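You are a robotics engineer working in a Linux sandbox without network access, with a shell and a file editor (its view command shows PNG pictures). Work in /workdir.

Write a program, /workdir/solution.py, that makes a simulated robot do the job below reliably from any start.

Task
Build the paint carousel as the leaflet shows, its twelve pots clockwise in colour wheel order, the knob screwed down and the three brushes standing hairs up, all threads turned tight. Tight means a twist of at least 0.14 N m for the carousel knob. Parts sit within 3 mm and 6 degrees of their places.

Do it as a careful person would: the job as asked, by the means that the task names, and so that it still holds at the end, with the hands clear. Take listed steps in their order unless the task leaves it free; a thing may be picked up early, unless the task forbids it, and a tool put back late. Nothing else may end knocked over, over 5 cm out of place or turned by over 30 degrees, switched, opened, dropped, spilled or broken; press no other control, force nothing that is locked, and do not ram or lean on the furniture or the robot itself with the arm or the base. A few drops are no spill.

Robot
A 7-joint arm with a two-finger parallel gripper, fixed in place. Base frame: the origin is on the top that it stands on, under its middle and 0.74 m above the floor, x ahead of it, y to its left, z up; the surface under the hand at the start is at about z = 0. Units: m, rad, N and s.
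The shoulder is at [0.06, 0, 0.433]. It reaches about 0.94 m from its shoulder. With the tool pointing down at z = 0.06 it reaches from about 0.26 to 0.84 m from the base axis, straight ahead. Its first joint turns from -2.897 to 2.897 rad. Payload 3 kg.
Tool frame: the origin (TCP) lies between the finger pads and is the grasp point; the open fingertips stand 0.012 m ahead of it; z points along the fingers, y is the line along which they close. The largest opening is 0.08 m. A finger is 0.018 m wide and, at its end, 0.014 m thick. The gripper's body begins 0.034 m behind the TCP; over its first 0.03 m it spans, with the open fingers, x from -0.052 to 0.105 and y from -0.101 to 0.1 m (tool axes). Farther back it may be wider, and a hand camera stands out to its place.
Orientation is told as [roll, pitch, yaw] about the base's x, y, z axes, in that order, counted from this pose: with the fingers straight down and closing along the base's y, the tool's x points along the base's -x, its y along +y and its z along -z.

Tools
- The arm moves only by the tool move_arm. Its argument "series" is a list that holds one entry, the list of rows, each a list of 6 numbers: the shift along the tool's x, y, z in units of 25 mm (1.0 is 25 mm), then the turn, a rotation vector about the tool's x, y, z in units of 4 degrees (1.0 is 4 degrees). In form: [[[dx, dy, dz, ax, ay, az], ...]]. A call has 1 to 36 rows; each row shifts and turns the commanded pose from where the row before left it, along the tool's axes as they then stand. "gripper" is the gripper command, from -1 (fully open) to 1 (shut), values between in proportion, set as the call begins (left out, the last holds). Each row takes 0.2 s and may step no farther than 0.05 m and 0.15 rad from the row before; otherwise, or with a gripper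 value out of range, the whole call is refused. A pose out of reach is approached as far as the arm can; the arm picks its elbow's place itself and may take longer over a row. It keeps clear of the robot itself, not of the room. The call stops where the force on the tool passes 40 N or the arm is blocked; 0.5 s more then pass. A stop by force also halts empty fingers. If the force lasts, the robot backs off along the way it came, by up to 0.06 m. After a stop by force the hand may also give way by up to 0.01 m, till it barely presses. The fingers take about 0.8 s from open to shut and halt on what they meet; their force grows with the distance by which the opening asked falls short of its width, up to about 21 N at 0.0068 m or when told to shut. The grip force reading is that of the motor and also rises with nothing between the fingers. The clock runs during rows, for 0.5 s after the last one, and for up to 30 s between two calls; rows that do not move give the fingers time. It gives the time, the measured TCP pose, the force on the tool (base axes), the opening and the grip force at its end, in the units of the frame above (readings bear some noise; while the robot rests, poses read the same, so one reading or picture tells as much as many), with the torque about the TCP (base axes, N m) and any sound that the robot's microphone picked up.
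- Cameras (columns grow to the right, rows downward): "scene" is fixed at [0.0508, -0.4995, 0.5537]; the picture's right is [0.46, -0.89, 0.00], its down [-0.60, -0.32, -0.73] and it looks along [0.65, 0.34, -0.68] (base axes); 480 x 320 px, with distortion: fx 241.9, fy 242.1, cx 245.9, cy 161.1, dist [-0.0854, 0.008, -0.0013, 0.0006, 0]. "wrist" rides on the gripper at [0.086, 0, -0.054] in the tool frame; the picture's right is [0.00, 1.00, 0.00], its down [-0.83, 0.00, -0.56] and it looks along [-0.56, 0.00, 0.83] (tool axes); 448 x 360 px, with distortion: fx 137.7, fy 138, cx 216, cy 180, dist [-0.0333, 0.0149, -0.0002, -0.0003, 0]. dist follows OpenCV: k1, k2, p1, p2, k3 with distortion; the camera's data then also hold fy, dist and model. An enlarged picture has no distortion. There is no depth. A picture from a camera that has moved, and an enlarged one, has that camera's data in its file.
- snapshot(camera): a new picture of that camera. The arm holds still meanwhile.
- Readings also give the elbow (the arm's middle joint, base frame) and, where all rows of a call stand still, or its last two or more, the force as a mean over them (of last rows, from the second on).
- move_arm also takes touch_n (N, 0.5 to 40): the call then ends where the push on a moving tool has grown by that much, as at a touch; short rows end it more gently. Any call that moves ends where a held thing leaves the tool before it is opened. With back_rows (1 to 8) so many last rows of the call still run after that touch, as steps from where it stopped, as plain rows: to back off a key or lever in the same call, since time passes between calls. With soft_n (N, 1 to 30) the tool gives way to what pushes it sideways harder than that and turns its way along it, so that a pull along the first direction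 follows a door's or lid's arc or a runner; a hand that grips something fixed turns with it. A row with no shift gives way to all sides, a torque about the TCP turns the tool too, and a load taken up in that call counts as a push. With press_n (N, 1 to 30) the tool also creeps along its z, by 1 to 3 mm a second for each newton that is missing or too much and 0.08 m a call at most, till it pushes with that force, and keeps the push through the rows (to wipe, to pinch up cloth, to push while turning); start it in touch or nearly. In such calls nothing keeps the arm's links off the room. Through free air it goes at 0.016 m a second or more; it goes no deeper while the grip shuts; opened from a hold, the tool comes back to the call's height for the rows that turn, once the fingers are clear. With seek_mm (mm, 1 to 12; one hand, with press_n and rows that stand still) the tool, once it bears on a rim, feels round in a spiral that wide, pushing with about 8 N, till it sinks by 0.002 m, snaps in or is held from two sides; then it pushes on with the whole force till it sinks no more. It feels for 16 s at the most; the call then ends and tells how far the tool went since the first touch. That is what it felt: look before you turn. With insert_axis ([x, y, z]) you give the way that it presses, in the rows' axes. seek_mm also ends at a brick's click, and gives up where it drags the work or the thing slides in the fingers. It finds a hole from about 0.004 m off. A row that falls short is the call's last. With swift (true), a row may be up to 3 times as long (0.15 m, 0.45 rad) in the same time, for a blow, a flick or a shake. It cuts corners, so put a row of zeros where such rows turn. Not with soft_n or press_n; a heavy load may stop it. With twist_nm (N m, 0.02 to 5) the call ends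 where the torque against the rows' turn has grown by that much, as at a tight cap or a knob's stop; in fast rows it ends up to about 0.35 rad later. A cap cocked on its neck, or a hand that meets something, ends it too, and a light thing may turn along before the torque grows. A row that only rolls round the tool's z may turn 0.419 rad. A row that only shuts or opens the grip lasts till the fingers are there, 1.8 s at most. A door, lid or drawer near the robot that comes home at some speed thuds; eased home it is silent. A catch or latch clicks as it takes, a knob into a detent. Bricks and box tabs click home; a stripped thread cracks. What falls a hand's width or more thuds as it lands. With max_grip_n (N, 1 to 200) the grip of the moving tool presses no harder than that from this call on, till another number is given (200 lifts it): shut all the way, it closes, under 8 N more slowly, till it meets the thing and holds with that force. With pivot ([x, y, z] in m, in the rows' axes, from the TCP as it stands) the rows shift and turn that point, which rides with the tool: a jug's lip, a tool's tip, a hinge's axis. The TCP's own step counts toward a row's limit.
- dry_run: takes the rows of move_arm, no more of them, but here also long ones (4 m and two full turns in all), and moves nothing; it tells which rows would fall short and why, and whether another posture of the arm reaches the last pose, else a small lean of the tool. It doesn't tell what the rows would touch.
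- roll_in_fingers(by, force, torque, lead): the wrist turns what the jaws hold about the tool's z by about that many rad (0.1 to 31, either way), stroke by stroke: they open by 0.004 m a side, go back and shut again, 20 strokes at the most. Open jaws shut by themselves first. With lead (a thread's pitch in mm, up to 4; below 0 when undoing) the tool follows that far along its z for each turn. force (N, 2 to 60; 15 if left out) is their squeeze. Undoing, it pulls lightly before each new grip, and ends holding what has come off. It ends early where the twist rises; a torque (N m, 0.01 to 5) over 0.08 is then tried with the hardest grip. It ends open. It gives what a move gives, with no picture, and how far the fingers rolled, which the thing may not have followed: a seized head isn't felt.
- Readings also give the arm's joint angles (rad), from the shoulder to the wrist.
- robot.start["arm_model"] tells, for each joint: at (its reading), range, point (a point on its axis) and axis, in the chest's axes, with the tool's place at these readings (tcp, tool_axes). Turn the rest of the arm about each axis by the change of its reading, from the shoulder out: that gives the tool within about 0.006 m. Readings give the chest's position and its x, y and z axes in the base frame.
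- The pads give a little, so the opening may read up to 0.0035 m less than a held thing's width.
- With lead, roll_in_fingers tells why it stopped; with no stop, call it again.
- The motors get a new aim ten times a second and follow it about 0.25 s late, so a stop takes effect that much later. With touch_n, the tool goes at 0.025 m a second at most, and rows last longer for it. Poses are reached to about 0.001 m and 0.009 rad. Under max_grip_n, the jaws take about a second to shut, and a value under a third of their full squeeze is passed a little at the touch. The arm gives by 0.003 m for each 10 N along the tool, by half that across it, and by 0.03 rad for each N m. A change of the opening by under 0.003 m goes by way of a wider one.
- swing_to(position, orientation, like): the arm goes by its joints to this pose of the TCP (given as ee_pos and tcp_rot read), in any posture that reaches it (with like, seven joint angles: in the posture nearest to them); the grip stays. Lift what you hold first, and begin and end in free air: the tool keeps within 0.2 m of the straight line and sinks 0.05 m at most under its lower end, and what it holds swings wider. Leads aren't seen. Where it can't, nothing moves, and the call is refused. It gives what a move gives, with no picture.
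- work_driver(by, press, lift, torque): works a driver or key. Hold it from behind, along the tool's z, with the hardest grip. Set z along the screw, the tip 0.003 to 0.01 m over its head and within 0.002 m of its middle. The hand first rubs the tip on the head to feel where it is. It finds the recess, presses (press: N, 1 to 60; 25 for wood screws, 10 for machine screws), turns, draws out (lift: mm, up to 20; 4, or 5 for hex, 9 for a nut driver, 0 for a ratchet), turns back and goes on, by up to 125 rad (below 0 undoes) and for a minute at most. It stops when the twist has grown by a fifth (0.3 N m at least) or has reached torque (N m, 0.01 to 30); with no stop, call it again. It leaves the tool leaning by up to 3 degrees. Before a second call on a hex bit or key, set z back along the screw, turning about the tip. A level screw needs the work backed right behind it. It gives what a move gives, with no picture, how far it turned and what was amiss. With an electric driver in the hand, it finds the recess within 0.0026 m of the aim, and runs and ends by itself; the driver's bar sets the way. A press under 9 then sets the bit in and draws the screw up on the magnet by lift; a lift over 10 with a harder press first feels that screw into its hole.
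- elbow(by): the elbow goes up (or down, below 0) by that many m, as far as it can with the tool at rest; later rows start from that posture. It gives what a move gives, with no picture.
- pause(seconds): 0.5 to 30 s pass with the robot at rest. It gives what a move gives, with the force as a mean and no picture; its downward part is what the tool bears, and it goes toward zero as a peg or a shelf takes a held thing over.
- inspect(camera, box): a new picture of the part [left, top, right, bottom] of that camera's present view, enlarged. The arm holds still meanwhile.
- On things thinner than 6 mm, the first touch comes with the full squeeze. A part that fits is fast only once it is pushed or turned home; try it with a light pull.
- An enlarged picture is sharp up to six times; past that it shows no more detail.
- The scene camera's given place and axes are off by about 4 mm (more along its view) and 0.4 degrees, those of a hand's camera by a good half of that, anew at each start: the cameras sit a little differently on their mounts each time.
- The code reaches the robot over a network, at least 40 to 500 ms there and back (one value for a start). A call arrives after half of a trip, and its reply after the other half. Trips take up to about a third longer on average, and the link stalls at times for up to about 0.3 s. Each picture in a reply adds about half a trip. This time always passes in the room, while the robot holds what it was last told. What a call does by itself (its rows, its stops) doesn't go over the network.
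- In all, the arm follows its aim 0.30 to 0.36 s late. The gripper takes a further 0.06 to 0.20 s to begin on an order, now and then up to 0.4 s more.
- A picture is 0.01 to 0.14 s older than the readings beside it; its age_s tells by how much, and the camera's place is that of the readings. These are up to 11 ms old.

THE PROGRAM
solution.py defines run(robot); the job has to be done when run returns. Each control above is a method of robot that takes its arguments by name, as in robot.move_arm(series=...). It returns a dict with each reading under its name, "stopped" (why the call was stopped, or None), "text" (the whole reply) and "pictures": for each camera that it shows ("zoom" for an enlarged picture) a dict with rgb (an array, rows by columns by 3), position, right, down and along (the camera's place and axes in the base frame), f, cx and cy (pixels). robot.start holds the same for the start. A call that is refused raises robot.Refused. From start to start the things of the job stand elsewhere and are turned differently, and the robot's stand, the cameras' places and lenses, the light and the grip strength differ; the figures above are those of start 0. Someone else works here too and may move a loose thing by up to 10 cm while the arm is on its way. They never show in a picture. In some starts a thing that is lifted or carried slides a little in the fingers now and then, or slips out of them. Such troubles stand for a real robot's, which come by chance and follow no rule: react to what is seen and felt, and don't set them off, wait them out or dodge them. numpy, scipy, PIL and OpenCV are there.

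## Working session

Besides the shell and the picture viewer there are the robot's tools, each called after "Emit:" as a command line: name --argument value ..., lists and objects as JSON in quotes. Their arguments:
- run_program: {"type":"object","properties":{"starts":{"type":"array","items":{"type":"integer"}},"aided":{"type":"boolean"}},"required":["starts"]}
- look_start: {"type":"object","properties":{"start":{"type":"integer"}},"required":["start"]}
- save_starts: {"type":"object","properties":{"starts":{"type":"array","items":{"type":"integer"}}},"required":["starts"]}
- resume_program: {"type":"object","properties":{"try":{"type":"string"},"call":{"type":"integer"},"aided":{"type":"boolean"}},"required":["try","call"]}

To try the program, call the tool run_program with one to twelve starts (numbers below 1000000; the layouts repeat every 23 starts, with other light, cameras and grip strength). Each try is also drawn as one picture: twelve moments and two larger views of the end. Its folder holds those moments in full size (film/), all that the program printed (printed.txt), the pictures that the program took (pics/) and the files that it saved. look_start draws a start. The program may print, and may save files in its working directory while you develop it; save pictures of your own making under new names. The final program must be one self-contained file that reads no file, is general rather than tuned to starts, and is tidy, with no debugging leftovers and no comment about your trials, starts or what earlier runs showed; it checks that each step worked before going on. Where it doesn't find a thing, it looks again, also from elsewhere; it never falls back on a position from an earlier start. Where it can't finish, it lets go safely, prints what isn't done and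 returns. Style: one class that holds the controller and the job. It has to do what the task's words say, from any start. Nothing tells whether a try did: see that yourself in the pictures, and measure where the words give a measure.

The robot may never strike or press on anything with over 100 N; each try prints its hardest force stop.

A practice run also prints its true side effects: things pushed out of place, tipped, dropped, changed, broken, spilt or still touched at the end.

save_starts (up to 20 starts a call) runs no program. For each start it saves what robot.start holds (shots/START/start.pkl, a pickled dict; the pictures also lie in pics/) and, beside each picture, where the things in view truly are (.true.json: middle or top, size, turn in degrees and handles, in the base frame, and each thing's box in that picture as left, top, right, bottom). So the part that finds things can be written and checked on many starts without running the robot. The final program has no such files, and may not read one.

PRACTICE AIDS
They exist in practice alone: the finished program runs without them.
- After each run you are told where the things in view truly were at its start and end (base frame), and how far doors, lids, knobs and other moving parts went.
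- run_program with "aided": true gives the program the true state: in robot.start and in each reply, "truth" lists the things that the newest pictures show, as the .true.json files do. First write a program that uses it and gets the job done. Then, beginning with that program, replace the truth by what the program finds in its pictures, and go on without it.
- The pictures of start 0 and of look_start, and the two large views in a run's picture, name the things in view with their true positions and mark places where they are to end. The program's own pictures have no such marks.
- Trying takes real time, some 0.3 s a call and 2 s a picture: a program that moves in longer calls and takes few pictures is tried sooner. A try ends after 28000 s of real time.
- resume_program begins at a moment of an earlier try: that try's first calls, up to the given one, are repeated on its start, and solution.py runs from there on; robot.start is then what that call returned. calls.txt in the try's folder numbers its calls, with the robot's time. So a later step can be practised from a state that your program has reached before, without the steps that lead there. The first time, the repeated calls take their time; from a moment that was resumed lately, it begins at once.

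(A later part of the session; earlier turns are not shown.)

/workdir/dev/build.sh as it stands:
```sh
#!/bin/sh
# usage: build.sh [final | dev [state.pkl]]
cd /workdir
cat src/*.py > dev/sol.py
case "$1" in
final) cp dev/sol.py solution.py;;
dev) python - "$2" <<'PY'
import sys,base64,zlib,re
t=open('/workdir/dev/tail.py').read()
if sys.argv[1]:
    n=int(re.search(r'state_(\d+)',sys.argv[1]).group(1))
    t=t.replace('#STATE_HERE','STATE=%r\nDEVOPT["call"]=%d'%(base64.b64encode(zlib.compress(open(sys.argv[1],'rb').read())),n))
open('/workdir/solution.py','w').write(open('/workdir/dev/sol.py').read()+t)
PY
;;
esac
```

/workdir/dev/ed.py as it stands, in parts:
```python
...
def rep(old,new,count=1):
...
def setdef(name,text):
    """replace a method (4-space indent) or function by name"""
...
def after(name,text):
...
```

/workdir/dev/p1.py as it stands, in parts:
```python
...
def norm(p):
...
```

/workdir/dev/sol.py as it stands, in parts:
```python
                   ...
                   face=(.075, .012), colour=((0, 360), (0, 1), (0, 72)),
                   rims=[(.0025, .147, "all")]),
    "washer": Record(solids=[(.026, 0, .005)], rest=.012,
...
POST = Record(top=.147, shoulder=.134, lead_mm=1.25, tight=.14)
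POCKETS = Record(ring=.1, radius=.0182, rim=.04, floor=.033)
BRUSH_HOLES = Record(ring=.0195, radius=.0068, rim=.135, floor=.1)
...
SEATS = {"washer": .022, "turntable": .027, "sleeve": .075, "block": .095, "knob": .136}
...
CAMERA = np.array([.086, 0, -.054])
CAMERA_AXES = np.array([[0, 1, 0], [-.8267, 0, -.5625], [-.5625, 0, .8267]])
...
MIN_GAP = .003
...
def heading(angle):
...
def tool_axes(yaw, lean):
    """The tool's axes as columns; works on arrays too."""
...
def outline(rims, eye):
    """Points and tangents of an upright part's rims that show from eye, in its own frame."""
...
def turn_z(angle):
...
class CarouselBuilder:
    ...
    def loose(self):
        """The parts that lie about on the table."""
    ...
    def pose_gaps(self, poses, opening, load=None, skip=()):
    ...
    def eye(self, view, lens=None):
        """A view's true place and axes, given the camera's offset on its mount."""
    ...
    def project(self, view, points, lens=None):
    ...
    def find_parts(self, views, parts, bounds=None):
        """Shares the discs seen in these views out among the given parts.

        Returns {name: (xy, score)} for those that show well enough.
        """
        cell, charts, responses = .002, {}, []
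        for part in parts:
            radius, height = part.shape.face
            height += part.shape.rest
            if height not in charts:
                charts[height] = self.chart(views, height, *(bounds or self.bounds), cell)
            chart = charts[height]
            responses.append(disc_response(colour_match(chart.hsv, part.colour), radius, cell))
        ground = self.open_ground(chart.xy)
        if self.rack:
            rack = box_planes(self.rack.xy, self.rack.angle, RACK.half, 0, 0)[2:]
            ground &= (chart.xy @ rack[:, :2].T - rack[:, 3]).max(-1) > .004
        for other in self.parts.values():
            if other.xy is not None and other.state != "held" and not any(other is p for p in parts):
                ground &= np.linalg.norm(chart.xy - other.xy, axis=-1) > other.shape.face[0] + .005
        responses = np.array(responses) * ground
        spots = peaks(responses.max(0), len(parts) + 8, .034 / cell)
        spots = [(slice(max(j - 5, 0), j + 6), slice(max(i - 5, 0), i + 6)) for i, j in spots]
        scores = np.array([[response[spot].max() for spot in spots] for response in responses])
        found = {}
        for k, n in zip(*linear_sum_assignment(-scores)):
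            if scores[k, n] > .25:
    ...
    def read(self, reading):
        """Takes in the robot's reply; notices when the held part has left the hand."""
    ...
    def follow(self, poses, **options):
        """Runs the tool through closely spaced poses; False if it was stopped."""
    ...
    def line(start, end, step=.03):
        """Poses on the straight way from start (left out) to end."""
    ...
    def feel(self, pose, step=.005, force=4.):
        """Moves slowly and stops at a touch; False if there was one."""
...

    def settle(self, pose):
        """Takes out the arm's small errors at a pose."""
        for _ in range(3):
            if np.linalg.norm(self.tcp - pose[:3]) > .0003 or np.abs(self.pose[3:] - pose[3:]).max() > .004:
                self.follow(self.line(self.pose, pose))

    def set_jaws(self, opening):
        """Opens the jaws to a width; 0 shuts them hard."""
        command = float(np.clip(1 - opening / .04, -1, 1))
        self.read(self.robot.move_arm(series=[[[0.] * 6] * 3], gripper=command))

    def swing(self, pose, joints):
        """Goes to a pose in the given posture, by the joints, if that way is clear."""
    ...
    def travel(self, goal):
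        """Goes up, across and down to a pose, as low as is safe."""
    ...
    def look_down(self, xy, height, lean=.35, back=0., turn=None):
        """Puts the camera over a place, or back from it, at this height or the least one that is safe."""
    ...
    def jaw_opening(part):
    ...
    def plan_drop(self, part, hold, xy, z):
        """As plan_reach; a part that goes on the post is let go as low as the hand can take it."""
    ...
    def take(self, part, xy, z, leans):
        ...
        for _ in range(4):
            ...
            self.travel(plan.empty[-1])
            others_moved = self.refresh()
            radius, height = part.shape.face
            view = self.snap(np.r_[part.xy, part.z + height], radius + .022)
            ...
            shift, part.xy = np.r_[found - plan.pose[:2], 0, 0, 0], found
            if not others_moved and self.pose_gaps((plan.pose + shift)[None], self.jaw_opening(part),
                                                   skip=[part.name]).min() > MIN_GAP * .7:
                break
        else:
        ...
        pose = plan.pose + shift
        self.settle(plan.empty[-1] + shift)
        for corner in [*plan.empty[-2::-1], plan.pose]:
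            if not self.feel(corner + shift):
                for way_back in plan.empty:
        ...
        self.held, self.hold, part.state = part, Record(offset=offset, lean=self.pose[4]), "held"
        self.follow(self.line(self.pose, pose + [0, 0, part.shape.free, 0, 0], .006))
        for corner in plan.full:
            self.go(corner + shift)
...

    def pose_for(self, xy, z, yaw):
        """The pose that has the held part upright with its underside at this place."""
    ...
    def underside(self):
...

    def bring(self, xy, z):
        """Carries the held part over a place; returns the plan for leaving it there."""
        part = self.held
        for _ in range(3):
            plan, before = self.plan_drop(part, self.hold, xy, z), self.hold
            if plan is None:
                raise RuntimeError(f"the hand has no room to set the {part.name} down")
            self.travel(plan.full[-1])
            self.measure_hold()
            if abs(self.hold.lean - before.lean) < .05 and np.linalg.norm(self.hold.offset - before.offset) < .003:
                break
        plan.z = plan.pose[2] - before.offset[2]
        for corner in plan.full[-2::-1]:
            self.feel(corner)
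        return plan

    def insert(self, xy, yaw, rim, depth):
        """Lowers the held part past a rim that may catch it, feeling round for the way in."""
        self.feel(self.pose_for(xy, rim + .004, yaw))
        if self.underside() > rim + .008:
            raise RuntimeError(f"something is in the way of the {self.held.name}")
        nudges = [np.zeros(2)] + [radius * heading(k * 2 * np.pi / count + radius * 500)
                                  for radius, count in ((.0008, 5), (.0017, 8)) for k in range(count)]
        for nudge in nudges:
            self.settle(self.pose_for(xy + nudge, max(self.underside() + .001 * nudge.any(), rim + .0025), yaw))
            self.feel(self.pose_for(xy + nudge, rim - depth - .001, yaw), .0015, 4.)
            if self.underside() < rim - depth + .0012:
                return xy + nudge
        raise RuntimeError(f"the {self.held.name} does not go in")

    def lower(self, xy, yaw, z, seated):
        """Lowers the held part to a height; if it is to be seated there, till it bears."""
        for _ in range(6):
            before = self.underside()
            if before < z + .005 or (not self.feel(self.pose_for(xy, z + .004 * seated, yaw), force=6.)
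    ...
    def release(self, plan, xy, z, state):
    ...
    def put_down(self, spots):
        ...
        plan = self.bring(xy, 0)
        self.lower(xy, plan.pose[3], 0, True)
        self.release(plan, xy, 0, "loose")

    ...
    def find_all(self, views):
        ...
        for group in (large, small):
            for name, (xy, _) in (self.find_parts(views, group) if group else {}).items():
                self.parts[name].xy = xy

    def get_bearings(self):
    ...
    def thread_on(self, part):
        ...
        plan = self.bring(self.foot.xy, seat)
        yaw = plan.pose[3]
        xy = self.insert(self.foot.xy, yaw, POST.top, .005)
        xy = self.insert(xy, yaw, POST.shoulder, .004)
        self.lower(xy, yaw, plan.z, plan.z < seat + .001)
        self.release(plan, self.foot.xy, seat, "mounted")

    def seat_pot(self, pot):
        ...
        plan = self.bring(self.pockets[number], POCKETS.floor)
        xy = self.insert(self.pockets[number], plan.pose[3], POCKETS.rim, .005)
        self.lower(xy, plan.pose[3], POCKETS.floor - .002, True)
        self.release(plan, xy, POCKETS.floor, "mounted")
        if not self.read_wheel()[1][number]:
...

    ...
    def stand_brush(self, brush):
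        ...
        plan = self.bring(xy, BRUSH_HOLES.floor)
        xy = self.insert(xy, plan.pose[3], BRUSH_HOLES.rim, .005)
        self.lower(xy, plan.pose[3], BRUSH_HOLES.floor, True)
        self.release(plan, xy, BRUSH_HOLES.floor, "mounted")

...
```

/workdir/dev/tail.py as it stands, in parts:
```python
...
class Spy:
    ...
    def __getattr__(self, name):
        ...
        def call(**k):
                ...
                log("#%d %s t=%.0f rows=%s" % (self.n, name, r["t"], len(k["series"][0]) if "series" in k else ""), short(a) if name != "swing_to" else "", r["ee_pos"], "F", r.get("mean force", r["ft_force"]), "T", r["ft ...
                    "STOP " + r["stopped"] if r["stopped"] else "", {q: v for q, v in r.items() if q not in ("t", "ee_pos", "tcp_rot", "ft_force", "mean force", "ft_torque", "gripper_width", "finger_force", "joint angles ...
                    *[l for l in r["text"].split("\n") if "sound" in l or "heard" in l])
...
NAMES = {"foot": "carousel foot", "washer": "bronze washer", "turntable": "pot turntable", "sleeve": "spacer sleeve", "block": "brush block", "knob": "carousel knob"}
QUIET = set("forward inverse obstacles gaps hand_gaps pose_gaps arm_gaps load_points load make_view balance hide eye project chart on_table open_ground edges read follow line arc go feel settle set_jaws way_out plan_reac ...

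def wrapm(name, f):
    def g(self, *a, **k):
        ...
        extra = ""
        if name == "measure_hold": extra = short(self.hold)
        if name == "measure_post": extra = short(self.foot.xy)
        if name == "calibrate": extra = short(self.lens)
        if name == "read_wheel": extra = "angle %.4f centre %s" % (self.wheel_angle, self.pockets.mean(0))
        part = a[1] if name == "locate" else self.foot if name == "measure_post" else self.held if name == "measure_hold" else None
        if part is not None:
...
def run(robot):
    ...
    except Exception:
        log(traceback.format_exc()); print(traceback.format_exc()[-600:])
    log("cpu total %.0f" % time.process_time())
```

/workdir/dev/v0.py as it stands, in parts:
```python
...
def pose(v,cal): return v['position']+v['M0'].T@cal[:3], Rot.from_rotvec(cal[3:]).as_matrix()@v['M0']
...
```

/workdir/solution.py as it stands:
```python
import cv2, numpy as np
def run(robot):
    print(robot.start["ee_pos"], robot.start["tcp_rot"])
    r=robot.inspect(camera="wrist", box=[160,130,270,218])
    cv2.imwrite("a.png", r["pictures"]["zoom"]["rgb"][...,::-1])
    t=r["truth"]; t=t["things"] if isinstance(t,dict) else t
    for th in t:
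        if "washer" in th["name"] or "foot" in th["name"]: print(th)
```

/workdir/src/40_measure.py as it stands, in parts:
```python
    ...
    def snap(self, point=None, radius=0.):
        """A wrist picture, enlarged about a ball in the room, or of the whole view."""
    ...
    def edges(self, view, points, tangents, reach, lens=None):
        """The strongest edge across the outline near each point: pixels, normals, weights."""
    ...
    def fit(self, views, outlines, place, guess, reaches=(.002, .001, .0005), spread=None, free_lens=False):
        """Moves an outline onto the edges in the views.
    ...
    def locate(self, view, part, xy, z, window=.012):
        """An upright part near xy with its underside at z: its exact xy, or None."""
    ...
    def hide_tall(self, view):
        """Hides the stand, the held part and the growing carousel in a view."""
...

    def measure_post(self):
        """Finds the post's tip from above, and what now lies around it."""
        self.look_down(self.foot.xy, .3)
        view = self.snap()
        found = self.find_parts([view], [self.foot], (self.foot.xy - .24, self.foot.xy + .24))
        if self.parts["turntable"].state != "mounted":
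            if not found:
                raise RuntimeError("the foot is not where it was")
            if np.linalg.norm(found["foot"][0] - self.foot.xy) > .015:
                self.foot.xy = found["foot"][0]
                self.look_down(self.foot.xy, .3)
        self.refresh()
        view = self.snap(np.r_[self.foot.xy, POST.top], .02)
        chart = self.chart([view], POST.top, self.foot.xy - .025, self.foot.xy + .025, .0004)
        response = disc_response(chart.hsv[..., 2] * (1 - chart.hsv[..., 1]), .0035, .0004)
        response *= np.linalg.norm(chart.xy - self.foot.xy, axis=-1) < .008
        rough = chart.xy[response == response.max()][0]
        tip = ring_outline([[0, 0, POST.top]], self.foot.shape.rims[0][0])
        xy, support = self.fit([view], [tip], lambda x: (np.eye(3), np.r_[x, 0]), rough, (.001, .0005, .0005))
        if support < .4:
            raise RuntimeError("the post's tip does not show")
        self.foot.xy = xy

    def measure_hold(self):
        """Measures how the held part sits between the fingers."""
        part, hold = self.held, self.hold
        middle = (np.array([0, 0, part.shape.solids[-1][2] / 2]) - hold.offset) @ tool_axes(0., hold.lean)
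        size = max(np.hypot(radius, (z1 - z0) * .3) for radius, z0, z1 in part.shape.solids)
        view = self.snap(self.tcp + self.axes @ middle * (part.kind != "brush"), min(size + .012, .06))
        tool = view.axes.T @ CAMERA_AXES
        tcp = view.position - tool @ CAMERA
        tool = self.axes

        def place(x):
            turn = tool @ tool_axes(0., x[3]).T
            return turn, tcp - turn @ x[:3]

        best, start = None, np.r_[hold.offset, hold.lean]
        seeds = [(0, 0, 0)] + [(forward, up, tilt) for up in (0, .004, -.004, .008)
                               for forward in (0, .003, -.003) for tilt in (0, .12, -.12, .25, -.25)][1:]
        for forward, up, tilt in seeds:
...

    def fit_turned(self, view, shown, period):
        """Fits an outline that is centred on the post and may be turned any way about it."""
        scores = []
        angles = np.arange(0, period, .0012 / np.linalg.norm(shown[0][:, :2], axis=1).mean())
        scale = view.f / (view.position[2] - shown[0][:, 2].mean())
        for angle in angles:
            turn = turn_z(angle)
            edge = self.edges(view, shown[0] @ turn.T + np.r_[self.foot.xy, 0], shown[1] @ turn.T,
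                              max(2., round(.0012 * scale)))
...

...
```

View /workdir/view/m.png

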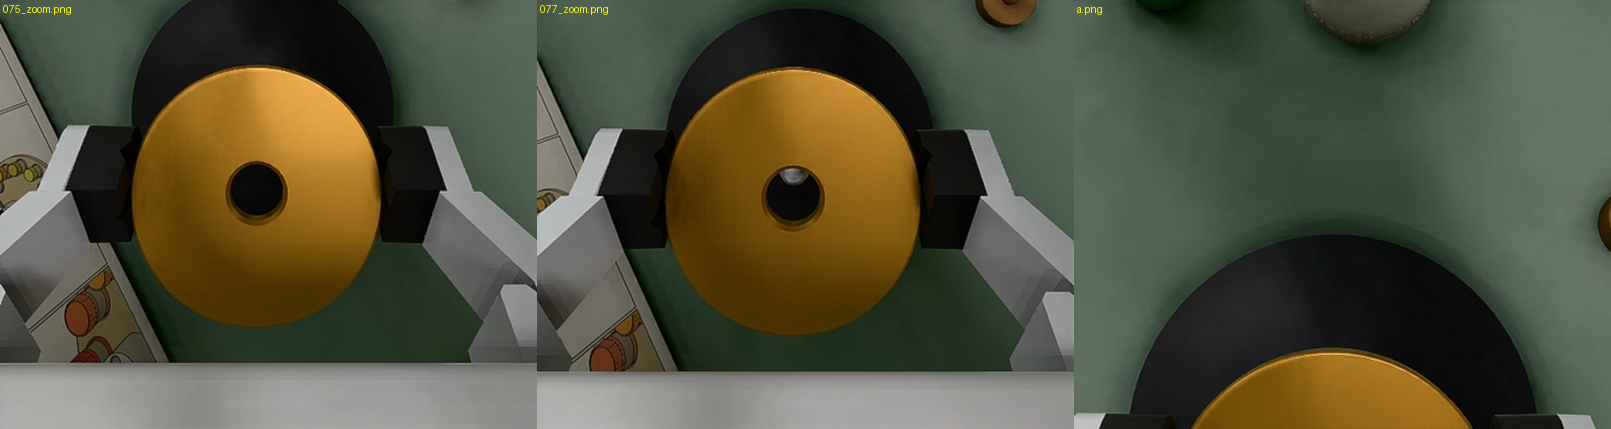

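```bash
cd /workdir; cut -c1-260 runs/014_start10/printed.txt | head -40; cut -c1-200 runs/015_start10/printed.txt | head -50; sed -n 55,90p runs/015_start10/solution.py
```

```text
t: 88.2
ee_pos: [0.3819, 0.4882, 0.0897]
tcp_rot: [0.011, 0.721, -2.651]
ft_force: [0.3, 0.8, -4.1]
mean force: [-0.5, -0.21, -3.1]
ft_torque: [0.0, -0.01, 0.02]
gripper_width: 0.0353
finger_force: 40.7
joint angles: [0.74, 0.731, 0.255, 2.054, -2.199, 0.536, -0.642]
elbow: [0.2466, 0.1974, 0.6148]
joints allow a turn about the tool's z of: [3.491, -4.363]
the tool went since the first touch: [-0.0019, -0.0007, -0.0801]
chest position: [0.0002, -0.0, 0.433]
chest axes: [[1.0, 0.0, 0.0], [0.0, 1.0, -0.0001], [0.0, 0.0001, 1.0]]
   carousel foot [0.383, 0.489, 0.074] -12.0 0
   pot turntable [0.383, 0.489, 0.079] -25.0 1
go [0.3819 0.4882 0.062 ] err mm [ 0.3 -0.3  0.6] rot [ 0.   -0.01  0.  ] F [-0.2, -0.5, -2.9] T [0.06, -0.04, 0.05] w 0.0353 40.8 stop None t 90.5 4.1
   carousel foot [0.383, 0.489, 0.074] -12.0 0
   pot turntable [0.383, 0.489, 0.052] -25.0 1
go [0.3819 0.4882 0.062 ] err mm [-0.2 -0.1 -0.2] rot [-0.001 -0.002 -0.001] F [-0.6, -0.1, 0.3] T [0.02, -0.01, 0.01] w 0.08 0.1 stop None t 92.9 2.8
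t: 92.9
ee_pos: [0.3817, 0.4881, 0.0618]
tcp_rot: [0.007, 0.715, -2.655]
ft_force: [-0.6, -0.1, 0.3]
mean force: [-0.12, -0.12, -0.38]
ft_torque: [0.02, -0.01, 0.01]
gripper_width: 0.08
finger_force: 0.1
joint angles: [0.738, 0.805, 0.255, 2.011, -2.244, 0.555, -0.607]
elbow: [0.2542, 0.2098, 0.5948
   carousel foot [0.383, 0.489, 0.074] -12.0 0
   pot turntable [0.383, 0.488, 0.051] -25.0 1
go [0.3528 0.4731 0.0998] err mm [-0.4  0.4 -0.6] rot [ 0.002 -0.004  0.002] F [0.7, 0.1, -0.1] T [0.01, 0.03, 0.0] w 0.08 0.1 stop None t 94.3 1.4
go [0.3528 0.4731 0.2198] err mm [ 0.6  0.1 -0.2] rot [-0.    -0.002 -0.001] F [-0.4, 0.0, -0.5] T [0.0, 0.0, 0.0] w 0.08 0.2 stop None t 96.2 2.1
   carousel foot [0.383, 0.489, 0.074] -12.0 0
   pot turntable [0.383, 0.488, 0.051] -25.0 1
go [0.066 0.502 0.2  ] err mm [-0.6 -2.7 -0.9] rot [-0.002 -0.001  0.002] F [-0.6, -0.9, 0.2] T [0.03, 0.0, -0.02] w 0.0501 0.1 stop None t 98.8 2.2
go [0.066 0.502 0.068] err mm [ 0.1 -1.2 -0.7] rot [-0.    -0.002 -0.   ] F [0.4, 0.7, -0.8] T [-0.03, -0.02, 0.01] w 0.0501 0.0 stop None t 100.6 1.6
   spacer sleeve [0.066, 0.502, 0.01] -168.0 0 [0.0, 0.02]
go [0.066 0.502 0.018] err mm [ 0.  -1.3  3.4] rot [-0.002 -0.005 -0.001] F [0.2, -0.2, 0.3] T [-0.02, 0.0, 0.01] w 0.0501 0.0 stop stopped in row 5: the force on the tool changed by as much as was as
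go [0.066 0.502 0.018] err mm [-0.3 -0.5  1.7] rot [-0.005 -0.004 -0.   ] F [-1.0, -0.4, 3.7] T [-0.21, -0.29, -0.04] w 0.0501 0.0 stop None t 105.0 1.3
go [0.066 0.502 0.018] err mm [-0.6 -0.7  1.6] rot [-0.002 -0.005  0.002] F [-0.7, 0.4, 3.9] T [-0.21, -0.3, -0.13] w 0.0231 41.4 stop None t 107.0 2.8
go [0.066 0.502 0.2  ] err mm [ 0.   0.7 -0.6] rot [0.003 0.004 0.005] F [0.2, 0.1, 0.0] T [0.03, -0.04, -0.02] w 0.0231 41.0 stop None t 109.0 3.1
   spacer sleeve [0.066, 0.504, 0.19] -167.0 1 [0.18, 0.2]
go [0.383  0.4885 0.175 ] err mm [-1.   1.5 -0.4] rot [ 0.002 -0.001 -0.002] F [-0.7, -0.9, 0.1] T [0.0, 0.02, 0.02] w 0.0231 41.3 stop None t 111.9 3.9
go [0.384  0.487  0.1754] err mm [-0.7  1.6 -0.1] rot [ 0.003 -0.003 -0.001] F [0.4, 0.7, 1.3] T [-0.01, 0.02, 0.0] w 0.0231 40.8 stop None t 113.1 2.1
   spacer sleeve [0.384, 0.489, 0.166] 159.0 1 [0.155, 0.176]
go [0.384  0.487  0.0954] err mm [ 0.1  1.  58.9] rot [ 0.004 -0.    -0.001] F [-1.0, 0.5, 0.1] T [-0.02, -0.01, 0.02] w 0.0231 41.0 stop stopped in row 6: the force on the tool changed by as much as 
seek 140.0 [0.3827 0.4893 0.0947] [-0.0005, 0.0011, -0.0003] None
   spacer sleeve [0.383, 0.489, 0.085] 159.0 0 [0.075, 0.095]
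go [0.3827 0.4893 0.0947] err mm [ 0.  -0.2 -0.1] rot [-0.016 -0.003 -0.001] F [-0.1, -0.3, 0.0] T [-0.03, -0.01, -0.04] w 0.0501 0.1 stop None t 142.5 3.5
go [0.3534 0.474  0.1322] err mm [-0.4  2.3 -2.2] rot [-0.014 -0.002  0.   ] F [0.7, -0.3, 0.0] T [0.01, -0.05, 0.01] w 0.0501 0.0 stop None t 143.7 1.1
go [0.3534 0.474  0.22  ] err mm [-0.   3.6 -3.1] rot [-0.016 -0.    -0.001] F [-0.6, 0.0, 0.2] T [0.0, -0.01, 0.03] w 0.0501 0.0 stop None t 145.1 1.2
go [0.2772 0.3287 0.2   ] err mm [-1.5  4.4 -0.2] rot [-0.01  -0.004 -0.001] F [0.8, -0.2, 0.0] T [0.04, -0.01, 0.06] w 0.0798 0.0 stop None t 146.9 1.4
go [0.2772 0.3287 0.081 ] err mm [-1.4  2.2  0.4] rot [-0.014 -0.002 -0.005] F [-0.6, -0.1, 1.1] T [-0.03, 0.0, -0.01] w 0.0798 0.0 stop None t 148.5 1.5
   brush block [0.278, 0.329, 0.02] 97.0 0 [0.0, 0.04]
go [0.2772 0.3287 0.031 ] err mm [-1.   0.7  0.4] rot [-0.013 -0.001 -0.004] F [-0.1, 0.4, 0.1] T [0.0, 0.01, 0.01] w 0.0798 0.1 stop None t 151.5 2.3
go [0.2782 0.328  0.0306] err mm [-0.8  0.4 -0.3] rot [-0.014 -0.001 -0.005] F [-0.1, -0.5, 0.5] T [-0.01, -0.03, -0.01] w 0.0798 0.0 stop None t 152.8 1.2
go [0.2782 0.328  0.0306] err mm [-0.8  0.4 -0.4] rot [-0.013 -0.    -0.004] F [-0.3, 0.0, 0.5] T [0.02, 0.04, -0.01] w 0.0574 40.8 stop None t 155.0 3.0
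go [0.2772 0.3287 0.2   ] err mm [-1.2  3.4  0. ] rot [-0.013 -0.    -0.004] F [0.0, -0.2, -1.4] T [0.01, 0.02, 0.01] w 0.0574 41.3 stop None t 157.0 4.0
   brush block [0.276, 0.332, 0.19] 97.0 0 [0.17, 0.21]
go [0.383  0.4885 0.19  ] err mm [-1.   4.1 -2. ] rot [-0.013 -0.    -0.004] F [-0.4, -0.5, -1.0] T [0.0, 0.0, -0.02] w 0.0574 40.9 stop None t 159.2 4.3
go [0.384  0.4844 0.192 ] err mm [-0.9  4.3 -2.3] rot [-0.013 -0.    -0.004] F [-0.1, 0.6, 0.1] T [0.0, -0.01, 0.0] w 0.0574 40.9 stop None t 160.4 2.1
   brush block [0.384, 0.489, 0.18] 97.0 0 [0.16, 0.2]
go [0.384  0.4844 0.124 ] err mm [-1.1  3.3  1.2] rot [-0.012  0.    -0.003] F [-2.0, 3.1, -1.0] T [0.04, 0.04, -0.01] w 0.0574 40.8 stop stopped in row 14: the force on the tool changed by as much as
   brush block [0.384, 0.488, 0.115] 97.0 0 [0.095, 0.135]
go [0.3829 0.4877 0.1252] err mm [ 1.3 -0.9 -0.1] rot [0. 0. 0.] F [-0.3, -0.5, 0.5] T [0.0, 0.05, 0.03] w 0.0798 0.1 stop None t 166.4 2.9
go [0.3536 0.473  0.163 ] err mm [ 2.6 -1.4  0.9] rot [-0.005 -0.002  0.001] F [-0.5, -0.2, 0.5] T [-0.01, 0.04, 0.01] w 0.0798 0.0 stop None t 167.6 1.9
go [0.3536 0.473  0.22  ] err mm [ 2.1 -0.5  0. ] rot [-0.006 -0.001  0.001] F [0.5, -0.5, -0.1] T [0.01, -0.05, -0.01] w 0.0798 0.0 stop None t 168.8 1.3
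   brush block [0.384, 0.488, 0.115] 97.0 0 [0.095, 0.135]
go [0.3  0.5  0.25] err mm [ 0.7 -0.3 -0.9] rot [-0.007 -0.003 -0.002] F [-0.4, 0.6, 0.0] T [0.03, -0.04, -0.03] w 0.0798 0.1 stop None t 171.7 2.6
go [0.172 0.447 0.12 ] err mm [ 1.3 -0.2 -0.7] rot [-0.003 -0.003 -0.005] F [1.3, 0.4, -0.4] T [-0.02, 0.0, -0.01] w 0.0798 0.1 stop None t 174.3 2.5
go [0.172 0.547 0.2  ] err mm [ 0.6 -0.7 -1.7] rot [-0.005  0.001 -0.003] F [-1.0, -0.8, -0.8] T [0.02, -0.01, 0.01] w 0.0498 0.1 stop None t 176.1 1.8
go [0.172 0.547 0.066] err mm [ 0.9  0.4 -0.8] rot [-0.003  0.001 -0.003] F [-0.8, 0.3, -0.1] T [0.02, 0.0, 0.03] w 0.0498 0.1 stop None t 177.9 2.4
go [0.172 0.547 0.016] err mm [ 1.7 -0.7 -0.2] rot [-0.003  0.001 -0.003] F [0.1, 0.7, 0.2] T [-0.03, 0.0, 0.0] w 0.0498 0.0 stop None t 180.9 2.6
go [0.1703 0.5477 0.0162] err mm [ 1.5 -0.4 -0.6] rot [-0.003  0.001 -0.003] F [0.0, 0.6, -0.6] T [0.02, -0.01, -0.02] w 0.0498 0.1 stop None t 182.2 1.2
go [0.1703 0.5477 0.0162] err mm [ 1.6 -0.5 -0.8] rot [-0.003  0.001 -0.003] F [0.3, 0.0, -1.0] T [-0.03, -0.02, -0.03] w 0.0227 41.2 stop None t 184.2 2.5
go [0.172 0.547 0.2  ] err mm [ 0.9 -0.5 -1.5] rot [-0.003  0.001 -0.003] F [-0.1, -0.1, -1.4] T [-0.02, -0.03, 0.0] w 0.0227 40.7 stop None t 186.2 3.0
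go [0.383  0.4885 0.17  ] err mm [ 1.1 -1.   0.5] rot [-0.005 -0.001 -0.003] F [0.2, 0.3, -0.4] T [0.01, 0.01, -0.02] w 0.0227 41.2 stop None t 189.3 4.9
go [0.3819 0.4895 0.1695] err mm [ 1.  -1.1  0.6] rot [-0.005 -0.001 -0.005] F [0.5, 0.4, 0.6] T [-0.01, -0.01, -0.01] w 0.0227 40.2 stop None t 190.5 2.0
go [0.3819 0.4895 0.15  ] err mm [ 1.5 -0.8  9.3] rot [-0.004 -0.003 -0.005] F [0.0, -0.2, 0.6] T [-0.01, -0.05, 0.03] w 0.0228 41.0 stop stopped in row 6: the force on the tool changed by as much as 
    def truth(s,o=None): return {t['name']:t for t in (o or s.o).get('truth',[])}
def G(w): return 1-w/0.04
def run(robot):
    b=B(robot); b.w=robot.snapshot(camera="wrist")["pictures"]["wrist"]
    POST=np.array([0.383,0.4885,0.147])
    def snap(P,half=38,n='',names=('pot turntable','carousel foot')):
        o=b.zoom(P,half); o['name']=n; o['p']=b.p; o['R']=b.R; o['cp']=b.cp; o['cR']=b.cR
        for t in o.get('truth',[]):
            if t['name'] in names: print('  ',t['name'],t['centre'],t['yaw'],t['tilt'],t['foot_top_z'])
    def at(P,z): return np.array([P[0],P[1],z])
    def seek(n=8):
        o=b.take(robot.move_arm(series=[[[0.]*6]*3],press_n=n,seek_mm=3,insert_axis=[float(x) for x in b.R.T@[0,0,-1]])); b.cp=b.p.copy()
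        print('seek',o['t'],b.p,o.get('the tool went since the first touch'),o['stopped'])
    def pick(P,z,R,w,names,hi=0.2):
        b.go(at(P,hi),R,gripper=G(w)); b.go(at(P,z+0.05),still=1); snap(at(P,z),60,names=names)
        b.go(at(P,z),step=0.01,touch_n=4); b.go(b.cp+at(P,z)-b.p,still=1); b.go(b.cp,gripper=1,still=3); b.go(at(P,hi),still=1); snap(b.p,60,names=names)
    R=down(0.98+np.pi-0.5,0.72)
    N=('spacer sleeve',)
    pick([0.066,0.502],0.018,down(1.57+np.pi-0.5,0.72),0.05,N)
    b.go(at(POST,0.175),R,still=1); b.go(b.cp+at(POST,0.175)-b.p,still=1); snap(b.p,60,names=N)
    o=b.go(b.cp-[0,0,0.08],step=0.005,touch_n=4)
    if o['stopped'] and b.p[2]>0.1: seek()
    snap(b.p,60,names=N); b.go(b.cp,gripper=G(0.05),still=3); b.go(b.cp+b.cR@[0,0,-0.05]); b.go(at(b.cp,0.22))
    N=('brush block',)
    pick([0.2772,0.3287],0.031,R,0.08,N)
    b.go(at(POST,0.19),R,still=1); b.go(b.cp+at(POST,0.19)-b.p,still=1); snap(b.p,80,names=N)
    o=b.go(at(b.cp,0.124),step=0.005,touch_n=4)
    if o['stopped'] and b.p[2]>0.135: seek()
    snap(b.p,80,names=N); b.go(b.cp,gripper=-1,still=3); b.go(b.cp+b.cR@[0,0,-0.05]); b.go(at(b.cp,0.22)); snap(POST,38,names=N)
    N=('carousel knob',)
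    b.go([0.3,0.5,0.25],down(2.5,0.3)); 
    K=np.array([0.172,0.547,0.01])
    b.go(at(K,0.12)-[0.0,0.1,0],down(1.57,-0.3),still=1); snap(K,38,names=N)
    pick(K,0.016,down(1.3),0.05,N)
    b.go(at(POST,0.17),down(0.3),still=1); b.go(b.cp+at(POST,0.17)-b.p,still=1); snap(b.p,60,names=N)
    o=b.go(at(b.cp,0.15),step=0.003,touch_n=3); snap(b.p,60,names=N)
```

```bash
cd /workdir
python - <<'EOF'
import sys; sys.path.insert(0,'dev')
from ed import *
rep('rims=[(.0025, .147, "all")]','rims=[(.003, .147, "all"), (.005, .134, "all")]')
after('edges','''
    def edge_score(self, view, points, tangents, width):
        """How strongly the picture changes across each of many outlines, 0 to 1."""
        pixels = self.project(view, points)
        along = self.project(view, points + 1e-4 * tangents) - pixels
        across = along[..., ::-1] * [1, -1] / (np.linalg.norm(along, axis=-1, keepdims=True) + 1e-12)
        width = max(1., width * view.f / np.linalg.norm(points.mean((0, 1)) - view.position))
        rgb = cv2.GaussianBlur(view.rgb, (0, 0), width / 2)
        left, right = (cv2.remap(rgb, np.float32(pixels + side * across), None, cv2.INTER_LINEAR,
                                 borderMode=cv2.BORDER_REPLICATE) for side in (-width, width))
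        slope = np.linalg.norm(left - right, axis=-1) / ((left + right).mean(-1) / 2 + 60)
        visible = cv2.remap(view.clear, np.float32(pixels), None, cv2.INTER_NEAREST)
        return (np.tanh(slope / .25) * visible).sum(-1) / np.maximum(visible.sum(-1), .6 * points.shape[1])
''')
setdef('measure_post','''
    def measure_post(self):
        """Finds the post's tip from above, and what now lies around it."""
        foot = self.foot
        view = self.look_over(foot.xy)
        if self.parts["turntable"].state != "mounted":
            found = self.find_parts([view], [foot], (foot.xy - .24, foot.xy + .24))
            if not found:
                raise RuntimeError("the foot is not where it was")
            if np.linalg.norm(found["foot"][0] - foot.xy) > .015:
                self.set_post(found["foot"][0])
                self.look_over(foot.xy)
        view = self.snap(np.r_[foot.xy, POST.top], .02)
        points, tangents = outline(foot.shape.rims, np.zeros(3))
        shifts = np.mgrid[-.012:.012:.0005, -.012:.012:.0005, :1].reshape(3, -1).T + np.r_[foot.xy, 0]
        rough = shifts[np.argmax(self.edge_score(view, points + shifts[:, None], tangents, .0005))]
        xy, support = self.fit([view], [(points, tangents)], lambda x: (np.eye(3), np.r_[x, 0]), rough[:2],
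                               (.0005, .0005))
        if support < .4:
            raise RuntimeError("the post's tip does not show")
        self.set_post(xy)

    def set_post(self, xy):
        for part in self.parts.values():
            if part.state == "mounted":
                part.xy = part.xy + xy - self.foot.xy
        self.foot.xy = xy

    def view_held(self):
        """An enlarged picture of the held part, and a rule that gives its turn and shift for a hold."""
        part, hold = self.held, self.hold
        middle = (np.array([0, 0, part.shape.solids[-1][2] / 2]) - hold.offset) @ tool_axes(0., hold.lean)
        size = max(np.hypot(radius, (z1 - z0) * .3) for radius, z0, z1 in part.shape.solids)
        view = self.snap(self.tcp + self.axes @ middle * (part.kind != "brush"), min(size + .014, .06))
        tool = view.axes.T @ CAMERA_AXES
        tcp, tool = view.position - tool @ CAMERA, self.axes

        def place(x):
            turn = tool @ tool_axes(0., x[3]).T
            return turn, tcp - turn @ x[:3]

        return view, place

    def learn_hold(self):
        """While the gripped part still stands: where it is in the hand, and where its edges show."""
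        view, place = self.view_held()
        hold, (eye, axes) = self.hold, self.eye(view)
        turn, shift = place(np.r_[hold.offset, hold.lean])
        points, tangents = outline(self.held.shape.rims, (eye - shift) @ turn)
        x, support = self.fit([view], [(points, tangents)], lambda x: place(np.r_[x, hold.offset[2], hold.lean]),
                              hold.offset[:2], (.0015, .001, .0005), spread=(.001, .0003))
        if support < .3:
            raise RuntimeError(f"the {self.held.name} does not sit properly in the hand")
        hold.offset[:2] = x
        turn, shift = place(np.r_[hold.offset, hold.lean])
        points = points @ turn.T + shift
        depth = (points - eye) @ axes[2] / view.f
        edge = self.edges(view, points, tangents @ turn.T, max(2., round(.0006 / depth.mean())))
        points += (edge.offsets * depth)[:, None] * edge.normals @ axes[:2]
        hold.outline = ((points - shift) @ turn)[edge.weights > .5], tangents[edge.weights > .5]

    def measure_hold(self):
        """Measures how the held part now sits between the fingers; True if it has slid."""
        view, place = self.view_held()
        hold, (points, tangents) = self.hold, self.hold.outline
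        start = np.r_[hold.offset, hold.lean]
        x, support = self.fit([view], [hold.outline], lambda x: place(np.r_[x, start[2:]]), start[:2], (.0005,))
        if support > .7 and np.linalg.norm(x - start[:2]) < .0005:
            return False
        changes = np.mgrid[-.009:.0121:.001, :1, -.004:.0121:.002, -.4:.41:.08].reshape(4, -1).T
        turns, shifts = map(np.array, zip(*map(place, start + changes)))
        turns = turns.transpose(0, 2, 1)
        scores = self.edge_score(view, points @ turns + shifts[:, None], tangents @ turns, .0007)
        scores -= .1 * np.abs(changes[:, 3])
        fits = [self.fit([view], [hold.outline], place, start + change, (.001, .0005, .0005),
                         spread=(.003, .0003, .001, .01)) for change in changes[np.argsort(-scores)[:5]]]
        x, support = max(fits, key=lambda fit: fit[1] - .3 * abs(fit[0][3] - start[3]))
        if support < .4:
            raise RuntimeError(f"the {self.held.name} does not sit properly in the hand")
        self.hold = Record(offset=x[:3], lean=x[3], outline=hold.outline)
        return np.linalg.norm(x[:3] - start[:3]) > .0007
''')
setdef('measure_hold',None) if False else None
s=open('src/40_measure.py').read()
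i=s.rindex('    def measure_hold(self):'); j=s.index('    def fit_turned')
s=s[:i]+s[j:]
open('src/40_measure.py','w').write(s)
setdef('fit_turned','''
    def fit_turned(self, view, shown, period):
        """The turn about the post at which an outline centred on it best meets the edges."""
        angles = np.arange(0, period, .0005 / np.linalg.norm(shown[0][:, :2], axis=1).mean())
        turns = np.array([turn_z(angle).T for angle in angles])
        return angles[np.argmax(self.edge_score(view, shown[0] @ turns + np.r_[self.foot.xy, 0],
                                                shown[1] @ turns, .0012))]
''')
setdef('refresh','''
    def refresh(self, exact):
        """Takes in the whole view and follows the loose parts; returns it and whether one was moved.

        A slanting view from low down is not exact: it only tells of larger moves.
        """
        view = self.snap()
        self.hide_tall(view)
        middle, moved = view.position[:2], False
        near = [part for part in self.loose() if part.xy is not None and np.linalg.norm(part.xy - middle) < .4]
        for name, (xy, score) in self.find_parts([view], near, (middle - .3, middle + .3)).items():
            part = self.parts[name]
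            if score > .6 and (.008 if exact else .025) < np.linalg.norm(xy - part.xy) < .15:
                found = self.locate(view, part, xy, part.z) if exact else xy
                if found is not None and np.linalg.norm(found - part.xy) > .005:
                    part.xy, moved = found, True
        return view, moved

    def look_over(self, xy):
        """A view from above a place, with the places of the parts around it brought up to date."""
        self.look_down(xy, .3)
        return self.refresh(True)[0]
''')
rep('''        cell, charts, responses = .002, {}, []
''','''        if not parts:
            return {}
        cell, charts, responses = .002, {}, []
''')
rep('''            if other.xy is not None and other.state != "held" and not any(other is p for p in parts):''',
'''            if (other.xy is not None and other.state != "held" and not any(other is p for p in parts)
                    and (other.state == "loose" or parts[0].kind != "foot")):''')
setdef('settle','''
    def settle(self, pose):
        """Takes out the arm's small errors at a pose."""
        for _ in range(2):
            if np.linalg.norm(self.tcp - pose[:3]) > .0008:
                self.follow(self.line(self.pose, pose))

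    def seek(self):
        """Presses the held part down and feels round till it sinks."""
        self.read(self.robot.move_arm(series=[[[0.] * 6] * 3], press_n=7, seek_mm=3,
                                      insert_axis=(-self.axes[2]).tolist()))
''')
rep('''            others_moved = self.refresh()
''','''            if self.refresh(False)[1]:
                self.look_over(part.xy)
                continue
''')
rep('''            if not others_moved and self.pose_gaps((plan.pose + shift)[None], self.jaw_opening(part),
                                                   skip=[part.name]).min() > MIN_GAP * .7:''','''            if self.pose_gaps((plan.pose + shift)[None], self.jaw_opening(part), skip=[part.name]).min() > .002:''')
rep('''        self.settle(plan.empty[-1] + shift)
        for corner in [*plan.empty[-2::-1], plan.pose]:
            if not self.feel(corner + shift):''','''        self.settle(plan.empty[-1] + shift)
        for corner in [*plan.empty[-2::-1], plan.pose]:
            if not self.feel(corner + shift, .01):''')
rep('''        self.follow(self.line(self.pose, pose + [0, 0, part.shape.free, 0, 0], .006))
''','''        self.learn_hold()
        self.follow(self.line(self.pose, pose + [0, 0, part.shape.free, 0, 0], .006))
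''')
setdef('bring','''
    def bring(self, xy, z):
        """Carries the held part over a place; returns the plan for leaving it there."""
        part = self.held
        for _ in range(4):
            plan = self.plan_drop(part, self.hold, xy, z)
            if plan is None:
                raise RuntimeError(f"the hand has no room to set the {part.name} down")
            plan.z = plan.pose[2] - self.hold.offset[2]
            self.travel(plan.full[-1])
            if not self.measure_hold():
                break
        for corner in plan.full[-2::-1]:
            self.feel(corner)
        return plan
''')
setdef('insert','''
    def insert(self, xy, yaw, rim, depth):
        """Lowers the held part past a rim that may catch it."""
        firm = self.held.kind in SEATS
        for attempt in range(5):
            aim = xy + .0012 * (attempt > 1 and not firm) * heading(yaw + attempt * 2.1)
            for z in (rim + .012, rim + .005):
                if not self.feel(self.pose_for(aim, z, yaw)) and self.underside() > rim + .014:
                    raise RuntimeError(f"something is in the way of the {self.held.name}")
            if self.measure_hold():
                continue
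            self.feel(self.pose_for(aim, rim - depth - .001, yaw), .002)
            if self.underside() > rim - depth + .0012 and not self.measure_hold() and firm:
                self.seek()
            if self.underside() < rim - depth + .0012:
                return
        raise RuntimeError(f"the {self.held.name} does not go in")
''')
setdef('lower','''
    def lower(self, z, seated):
        """Lowers the held part straight down to a height; if it is to be seated there, till it bears."""
        def step_to(height):
            return self.pose + [0, 0, height - self.underside(), 0, 0]

        for _ in range(8):
            before = self.underside()
            if before < z + .005 or self.feel(step_to(z + .004 * seated), force=6.):
                break
            if self.held.kind in SEATS and abs(self.underside() - POST.shoulder) < .005:
                self.seek()
            elif self.underside() > before - .001:
                break
        if self.underside() > z + .007:
            raise RuntimeError(f"the {self.held.name} is held up on its way down")
        if seated and self.underside() > z - .001:
            self.feel(step_to(z - .002), .0015, 3.)
''')
rep("self.lower(xy, plan.pose[3], 0, True)","self.lower(0, True)")
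rep('''        yaw = plan.pose[3]
        xy = self.insert(self.foot.xy, yaw, POST.top, .005)
        xy = self.insert(xy, yaw, POST.shoulder, .004)
        self.lower(xy, yaw, plan.z, plan.z < seat + .001)
''','''        self.insert(self.foot.xy, plan.pose[3], POST.top, .006)
        self.lower(plan.z, plan.z < seat + .001)
''')
rep('''        xy = self.insert(self.pockets[number], plan.pose[3], POCKETS.rim, .005)
        self.lower(xy, plan.pose[3], POCKETS.floor - .002, True)
        self.release(plan, xy, POCKETS.floor, "mounted")''','''        self.insert(self.pockets[number], plan.pose[3], POCKETS.rim, .005)
        self.lower(POCKETS.floor - .002, True)
        self.release(plan, self.pockets[number], POCKETS.floor, "mounted")''')
rep('''        xy = self.insert(xy, plan.pose[3], BRUSH_HOLES.rim, .005)
        self.lower(xy, plan.pose[3], BRUSH_HOLES.floor, True)''','''        self.insert(xy, plan.pose[3], BRUSH_HOLES.rim, .005)
        self.lower(BRUSH_HOLES.floor, True)''')
rep('''            for name, (xy, _) in (self.find_parts(views, group) if group else {}).items():
                self.parts[name].xy = xy
''','''            for name, (xy, _) in self.find_parts(views, group).items():
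                self.parts[name].xy = self.sharpen(views, self.parts[name], xy)
''')
after('locate','''
    def sharpen(self, views, part, xy):
        """A part's place as measured in the view that shows it best."""
        def quality(view):
            point = np.r_[xy, part.shape.face[1]]
            column, row = np.int32(self.project(view, point))
            shown = 0 <= row < len(view.clear) and 0 <= column < view.clear.shape[1] and view.clear[row, column]
            return shown * view.f / np.linalg.norm(point - view.position)**3

        found = None if part.kind == "foot" else self.locate(max(views, key=quality), part, xy, part.z)
        return xy if found is None else found
''')
EOF
sed -i 's/^QUIET = set("/QUIET = set("edge_score plan_drop sharpen set_post view_held /' dev/tail.py
sed -i 's/if name == "measure_hold": extra/if name in ("measure_hold", "learn_hold"): extra/; s/self.held if name == "measure_hold" else None/self.held if name in ("measure_hold", "learn_hold") else None/; s/                if name == "measure_hold":/                if name in ("measure_hold", "learn_hold"):/; s/"STOP " + r\["stopped"\] if/"STOP " + r["stopped"][:60] if/; s/print(traceback.format_exc()\[-600:\])/print(traceback.format_exc()[-120:])/' dev/tail.py
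sh dev/build.sh dev
```

```text
(no output)
```

Emit:
run_program --starts '[10]' --aided true

```text
start 10: the program ran to its end; ended at 39 s after 35 calls; force stops 0; side effects: none; picture: runs/022_start10/film.png
truly, at the start (base frame, m): carousel foot middle [0.383, 0.489, 0.074], turned -12.0 degrees; bronze washer middle [0.237, 0.478, 0.014], turned -71.0 degrees; pot turntable middle [0.3, 0.784, 0.024], turned 20.0 degrees; red paint pot middle [0.21, 0.104, 0.023], turned -41.0 degrees; coral paint pot middle [0.321, -0.018, 0.023], turned -153.0 degrees; orange paint pot middle [0.149, 0.442, 0.023], turned -104.0 degrees; amber paint pot middle [0.62, 0.105, 0.023], turned -163.0 degrees; yellow paint pot middle [0.534, -0.052, 0.023], turned 116.0 degrees; lime paint pot middle [0.341, 0.074, 0.023], turned 94.0 degrees; green paint pot middle [0.354, 0.283, 0.023], turned -97.0 degrees; teal paint pot middle [0.404, 0.014, 0.023], turned 177.0 degrees; blue paint pot middle [0.542, 0.123, 0.023], turned -114.0 degrees; indigo paint pot middle [0.446, -0.048, 0.023], turned -98.0 degrees; violet paint pot middle [0.108, 0.382, 0.023], turned -138.0 degrees; magenta paint pot middle [0.428, 0.246, 0.023], turned 82.0 degrees; spacer sleeve middle [0.066, 0.502, 0.01], turned -168.0 degrees
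truly, at the end (base frame, m): carousel foot middle [0.383, 0.489, 0.074], turned -12.0 degrees; bronze washer middle [0.237, 0.478, 0.014], turned -71.0 degrees; pot turntable middle [0.3, 0.784, 0.024], turned 20.0 degrees; red paint pot middle [0.21, 0.104, 0.023], turned -41.0 degrees; orange paint pot middle [0.149, 0.442, 0.023], turned -104.0 degrees; amber paint pot middle [0.62, 0.105, 0.023], turned -163.0 degrees; yellow paint pot middle [0.534, -0.052, 0.023], turned 116.0 degrees; lime paint pot middle [0.341, 0.074, 0.023], turned 94.0 degrees; green paint pot middle [0.354, 0.283, 0.023], turned -97.0 degrees; blue paint pot middle [0.542, 0.123, 0.023], turned -114.0 degrees; violet paint pot middle [0.108, 0.382, 0.023], turned -138.0 degrees; magenta paint pot middle [0.428, 0.246, 0.023], turned 82.0 degrees; spacer sleeve middle [0.066, 0.502, 0.01], turned -168.0 degrees; brush block middle [0.278, 0.329, 0.02], turned 97.0 degrees; carousel knob middle [0.172, 0.547, 0.01], turned -5.0 degrees; washer peg middle [0.237, 0.478, 0.009], turned -71.0 degrees
ate
    raise RuntimeError("the views of the brush block disagree")
RuntimeError: the views of the brush block disagree
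```

```bash
cd /workdir; cat > dev/lg.sh <<'EOF'
#!/bin/sh
# lg.sh RUN [from-pattern] : condensed log
grep -v "inspect\|find_parts\|> travel\|> plan_move\|> locate\|> fetch\|> look_down\|< fetch\|< step\|< thread_on\|> refresh\|> measure_hold\|> learn_hold\|^  File\|^    [a-z~]" runs/$1*/log.txt | sed 's/^ *//; s/move_arm //; s/T \[[^]]*\] //; s/.size.: \[[^]]*\], //; s/stopped in row/row/; s/: the force on the tool changed.*/ touch/' | awk -v p="$2" 'p==""||index($0,p){f=1} f' | cut -c1-${3:-190}
EOF
sh dev/lg.sh 022 "> step" | head -220
```

```text
(no output)
```

```bash
cd /workdir; sh dev/lg.sh 022 "> calib" | grep -v "^#" | head -40; python dev/m.py 3 1 $(ls runs/022_start10/pics/*zoom.png | tail -6)
```

```text
> calibrate
> swing [ 0.2673  0.332   0.216  -0.5232  0.    ] [ 1.0129  0.0039 -0.      2.7562 -0.0002  0.3815  1.5363]
< swing True  
> swing [0.3348 0.3536 0.0898 0.4768 0.35  ] [0.8786 0.5637 0.0045 2.2766 0.2254 0.637  0.2019]
< swing True  
fit locate [0.2742 0.3275] support 0.39
< locate [0.2742 0.3275]  
fit locate [0.2766 0.3271] support 0.33
< locate [0.2766 0.3271]  
fit locate [0.2795 0.3261] support 0.35
< locate [0.2795 0.3261]  
fit locate [0.2791 0.3288] support 0.35
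< locate [0.2791 0.3288]  
fit locate [0.2792 0.3318] support 0.41
< locate [0.2792 0.3318]  
fit locate [0.2767 0.3298] support 0.34
< locate [0.2767 0.3298]  
fit calibrate [ 0.277   0.329   0.002   0.0009 -0.0058  0.0053 -0.003  -0.0001] support 0.38
! calibrate RuntimeError('the views of the brush block disagree')
! get_bearings RuntimeError('the views of the brush block disagree')
! build RuntimeError('the views of the brush block disagree')
Traceback (most recent call last):
RuntimeError: the views of the brush block disagree

cpu total 3
```

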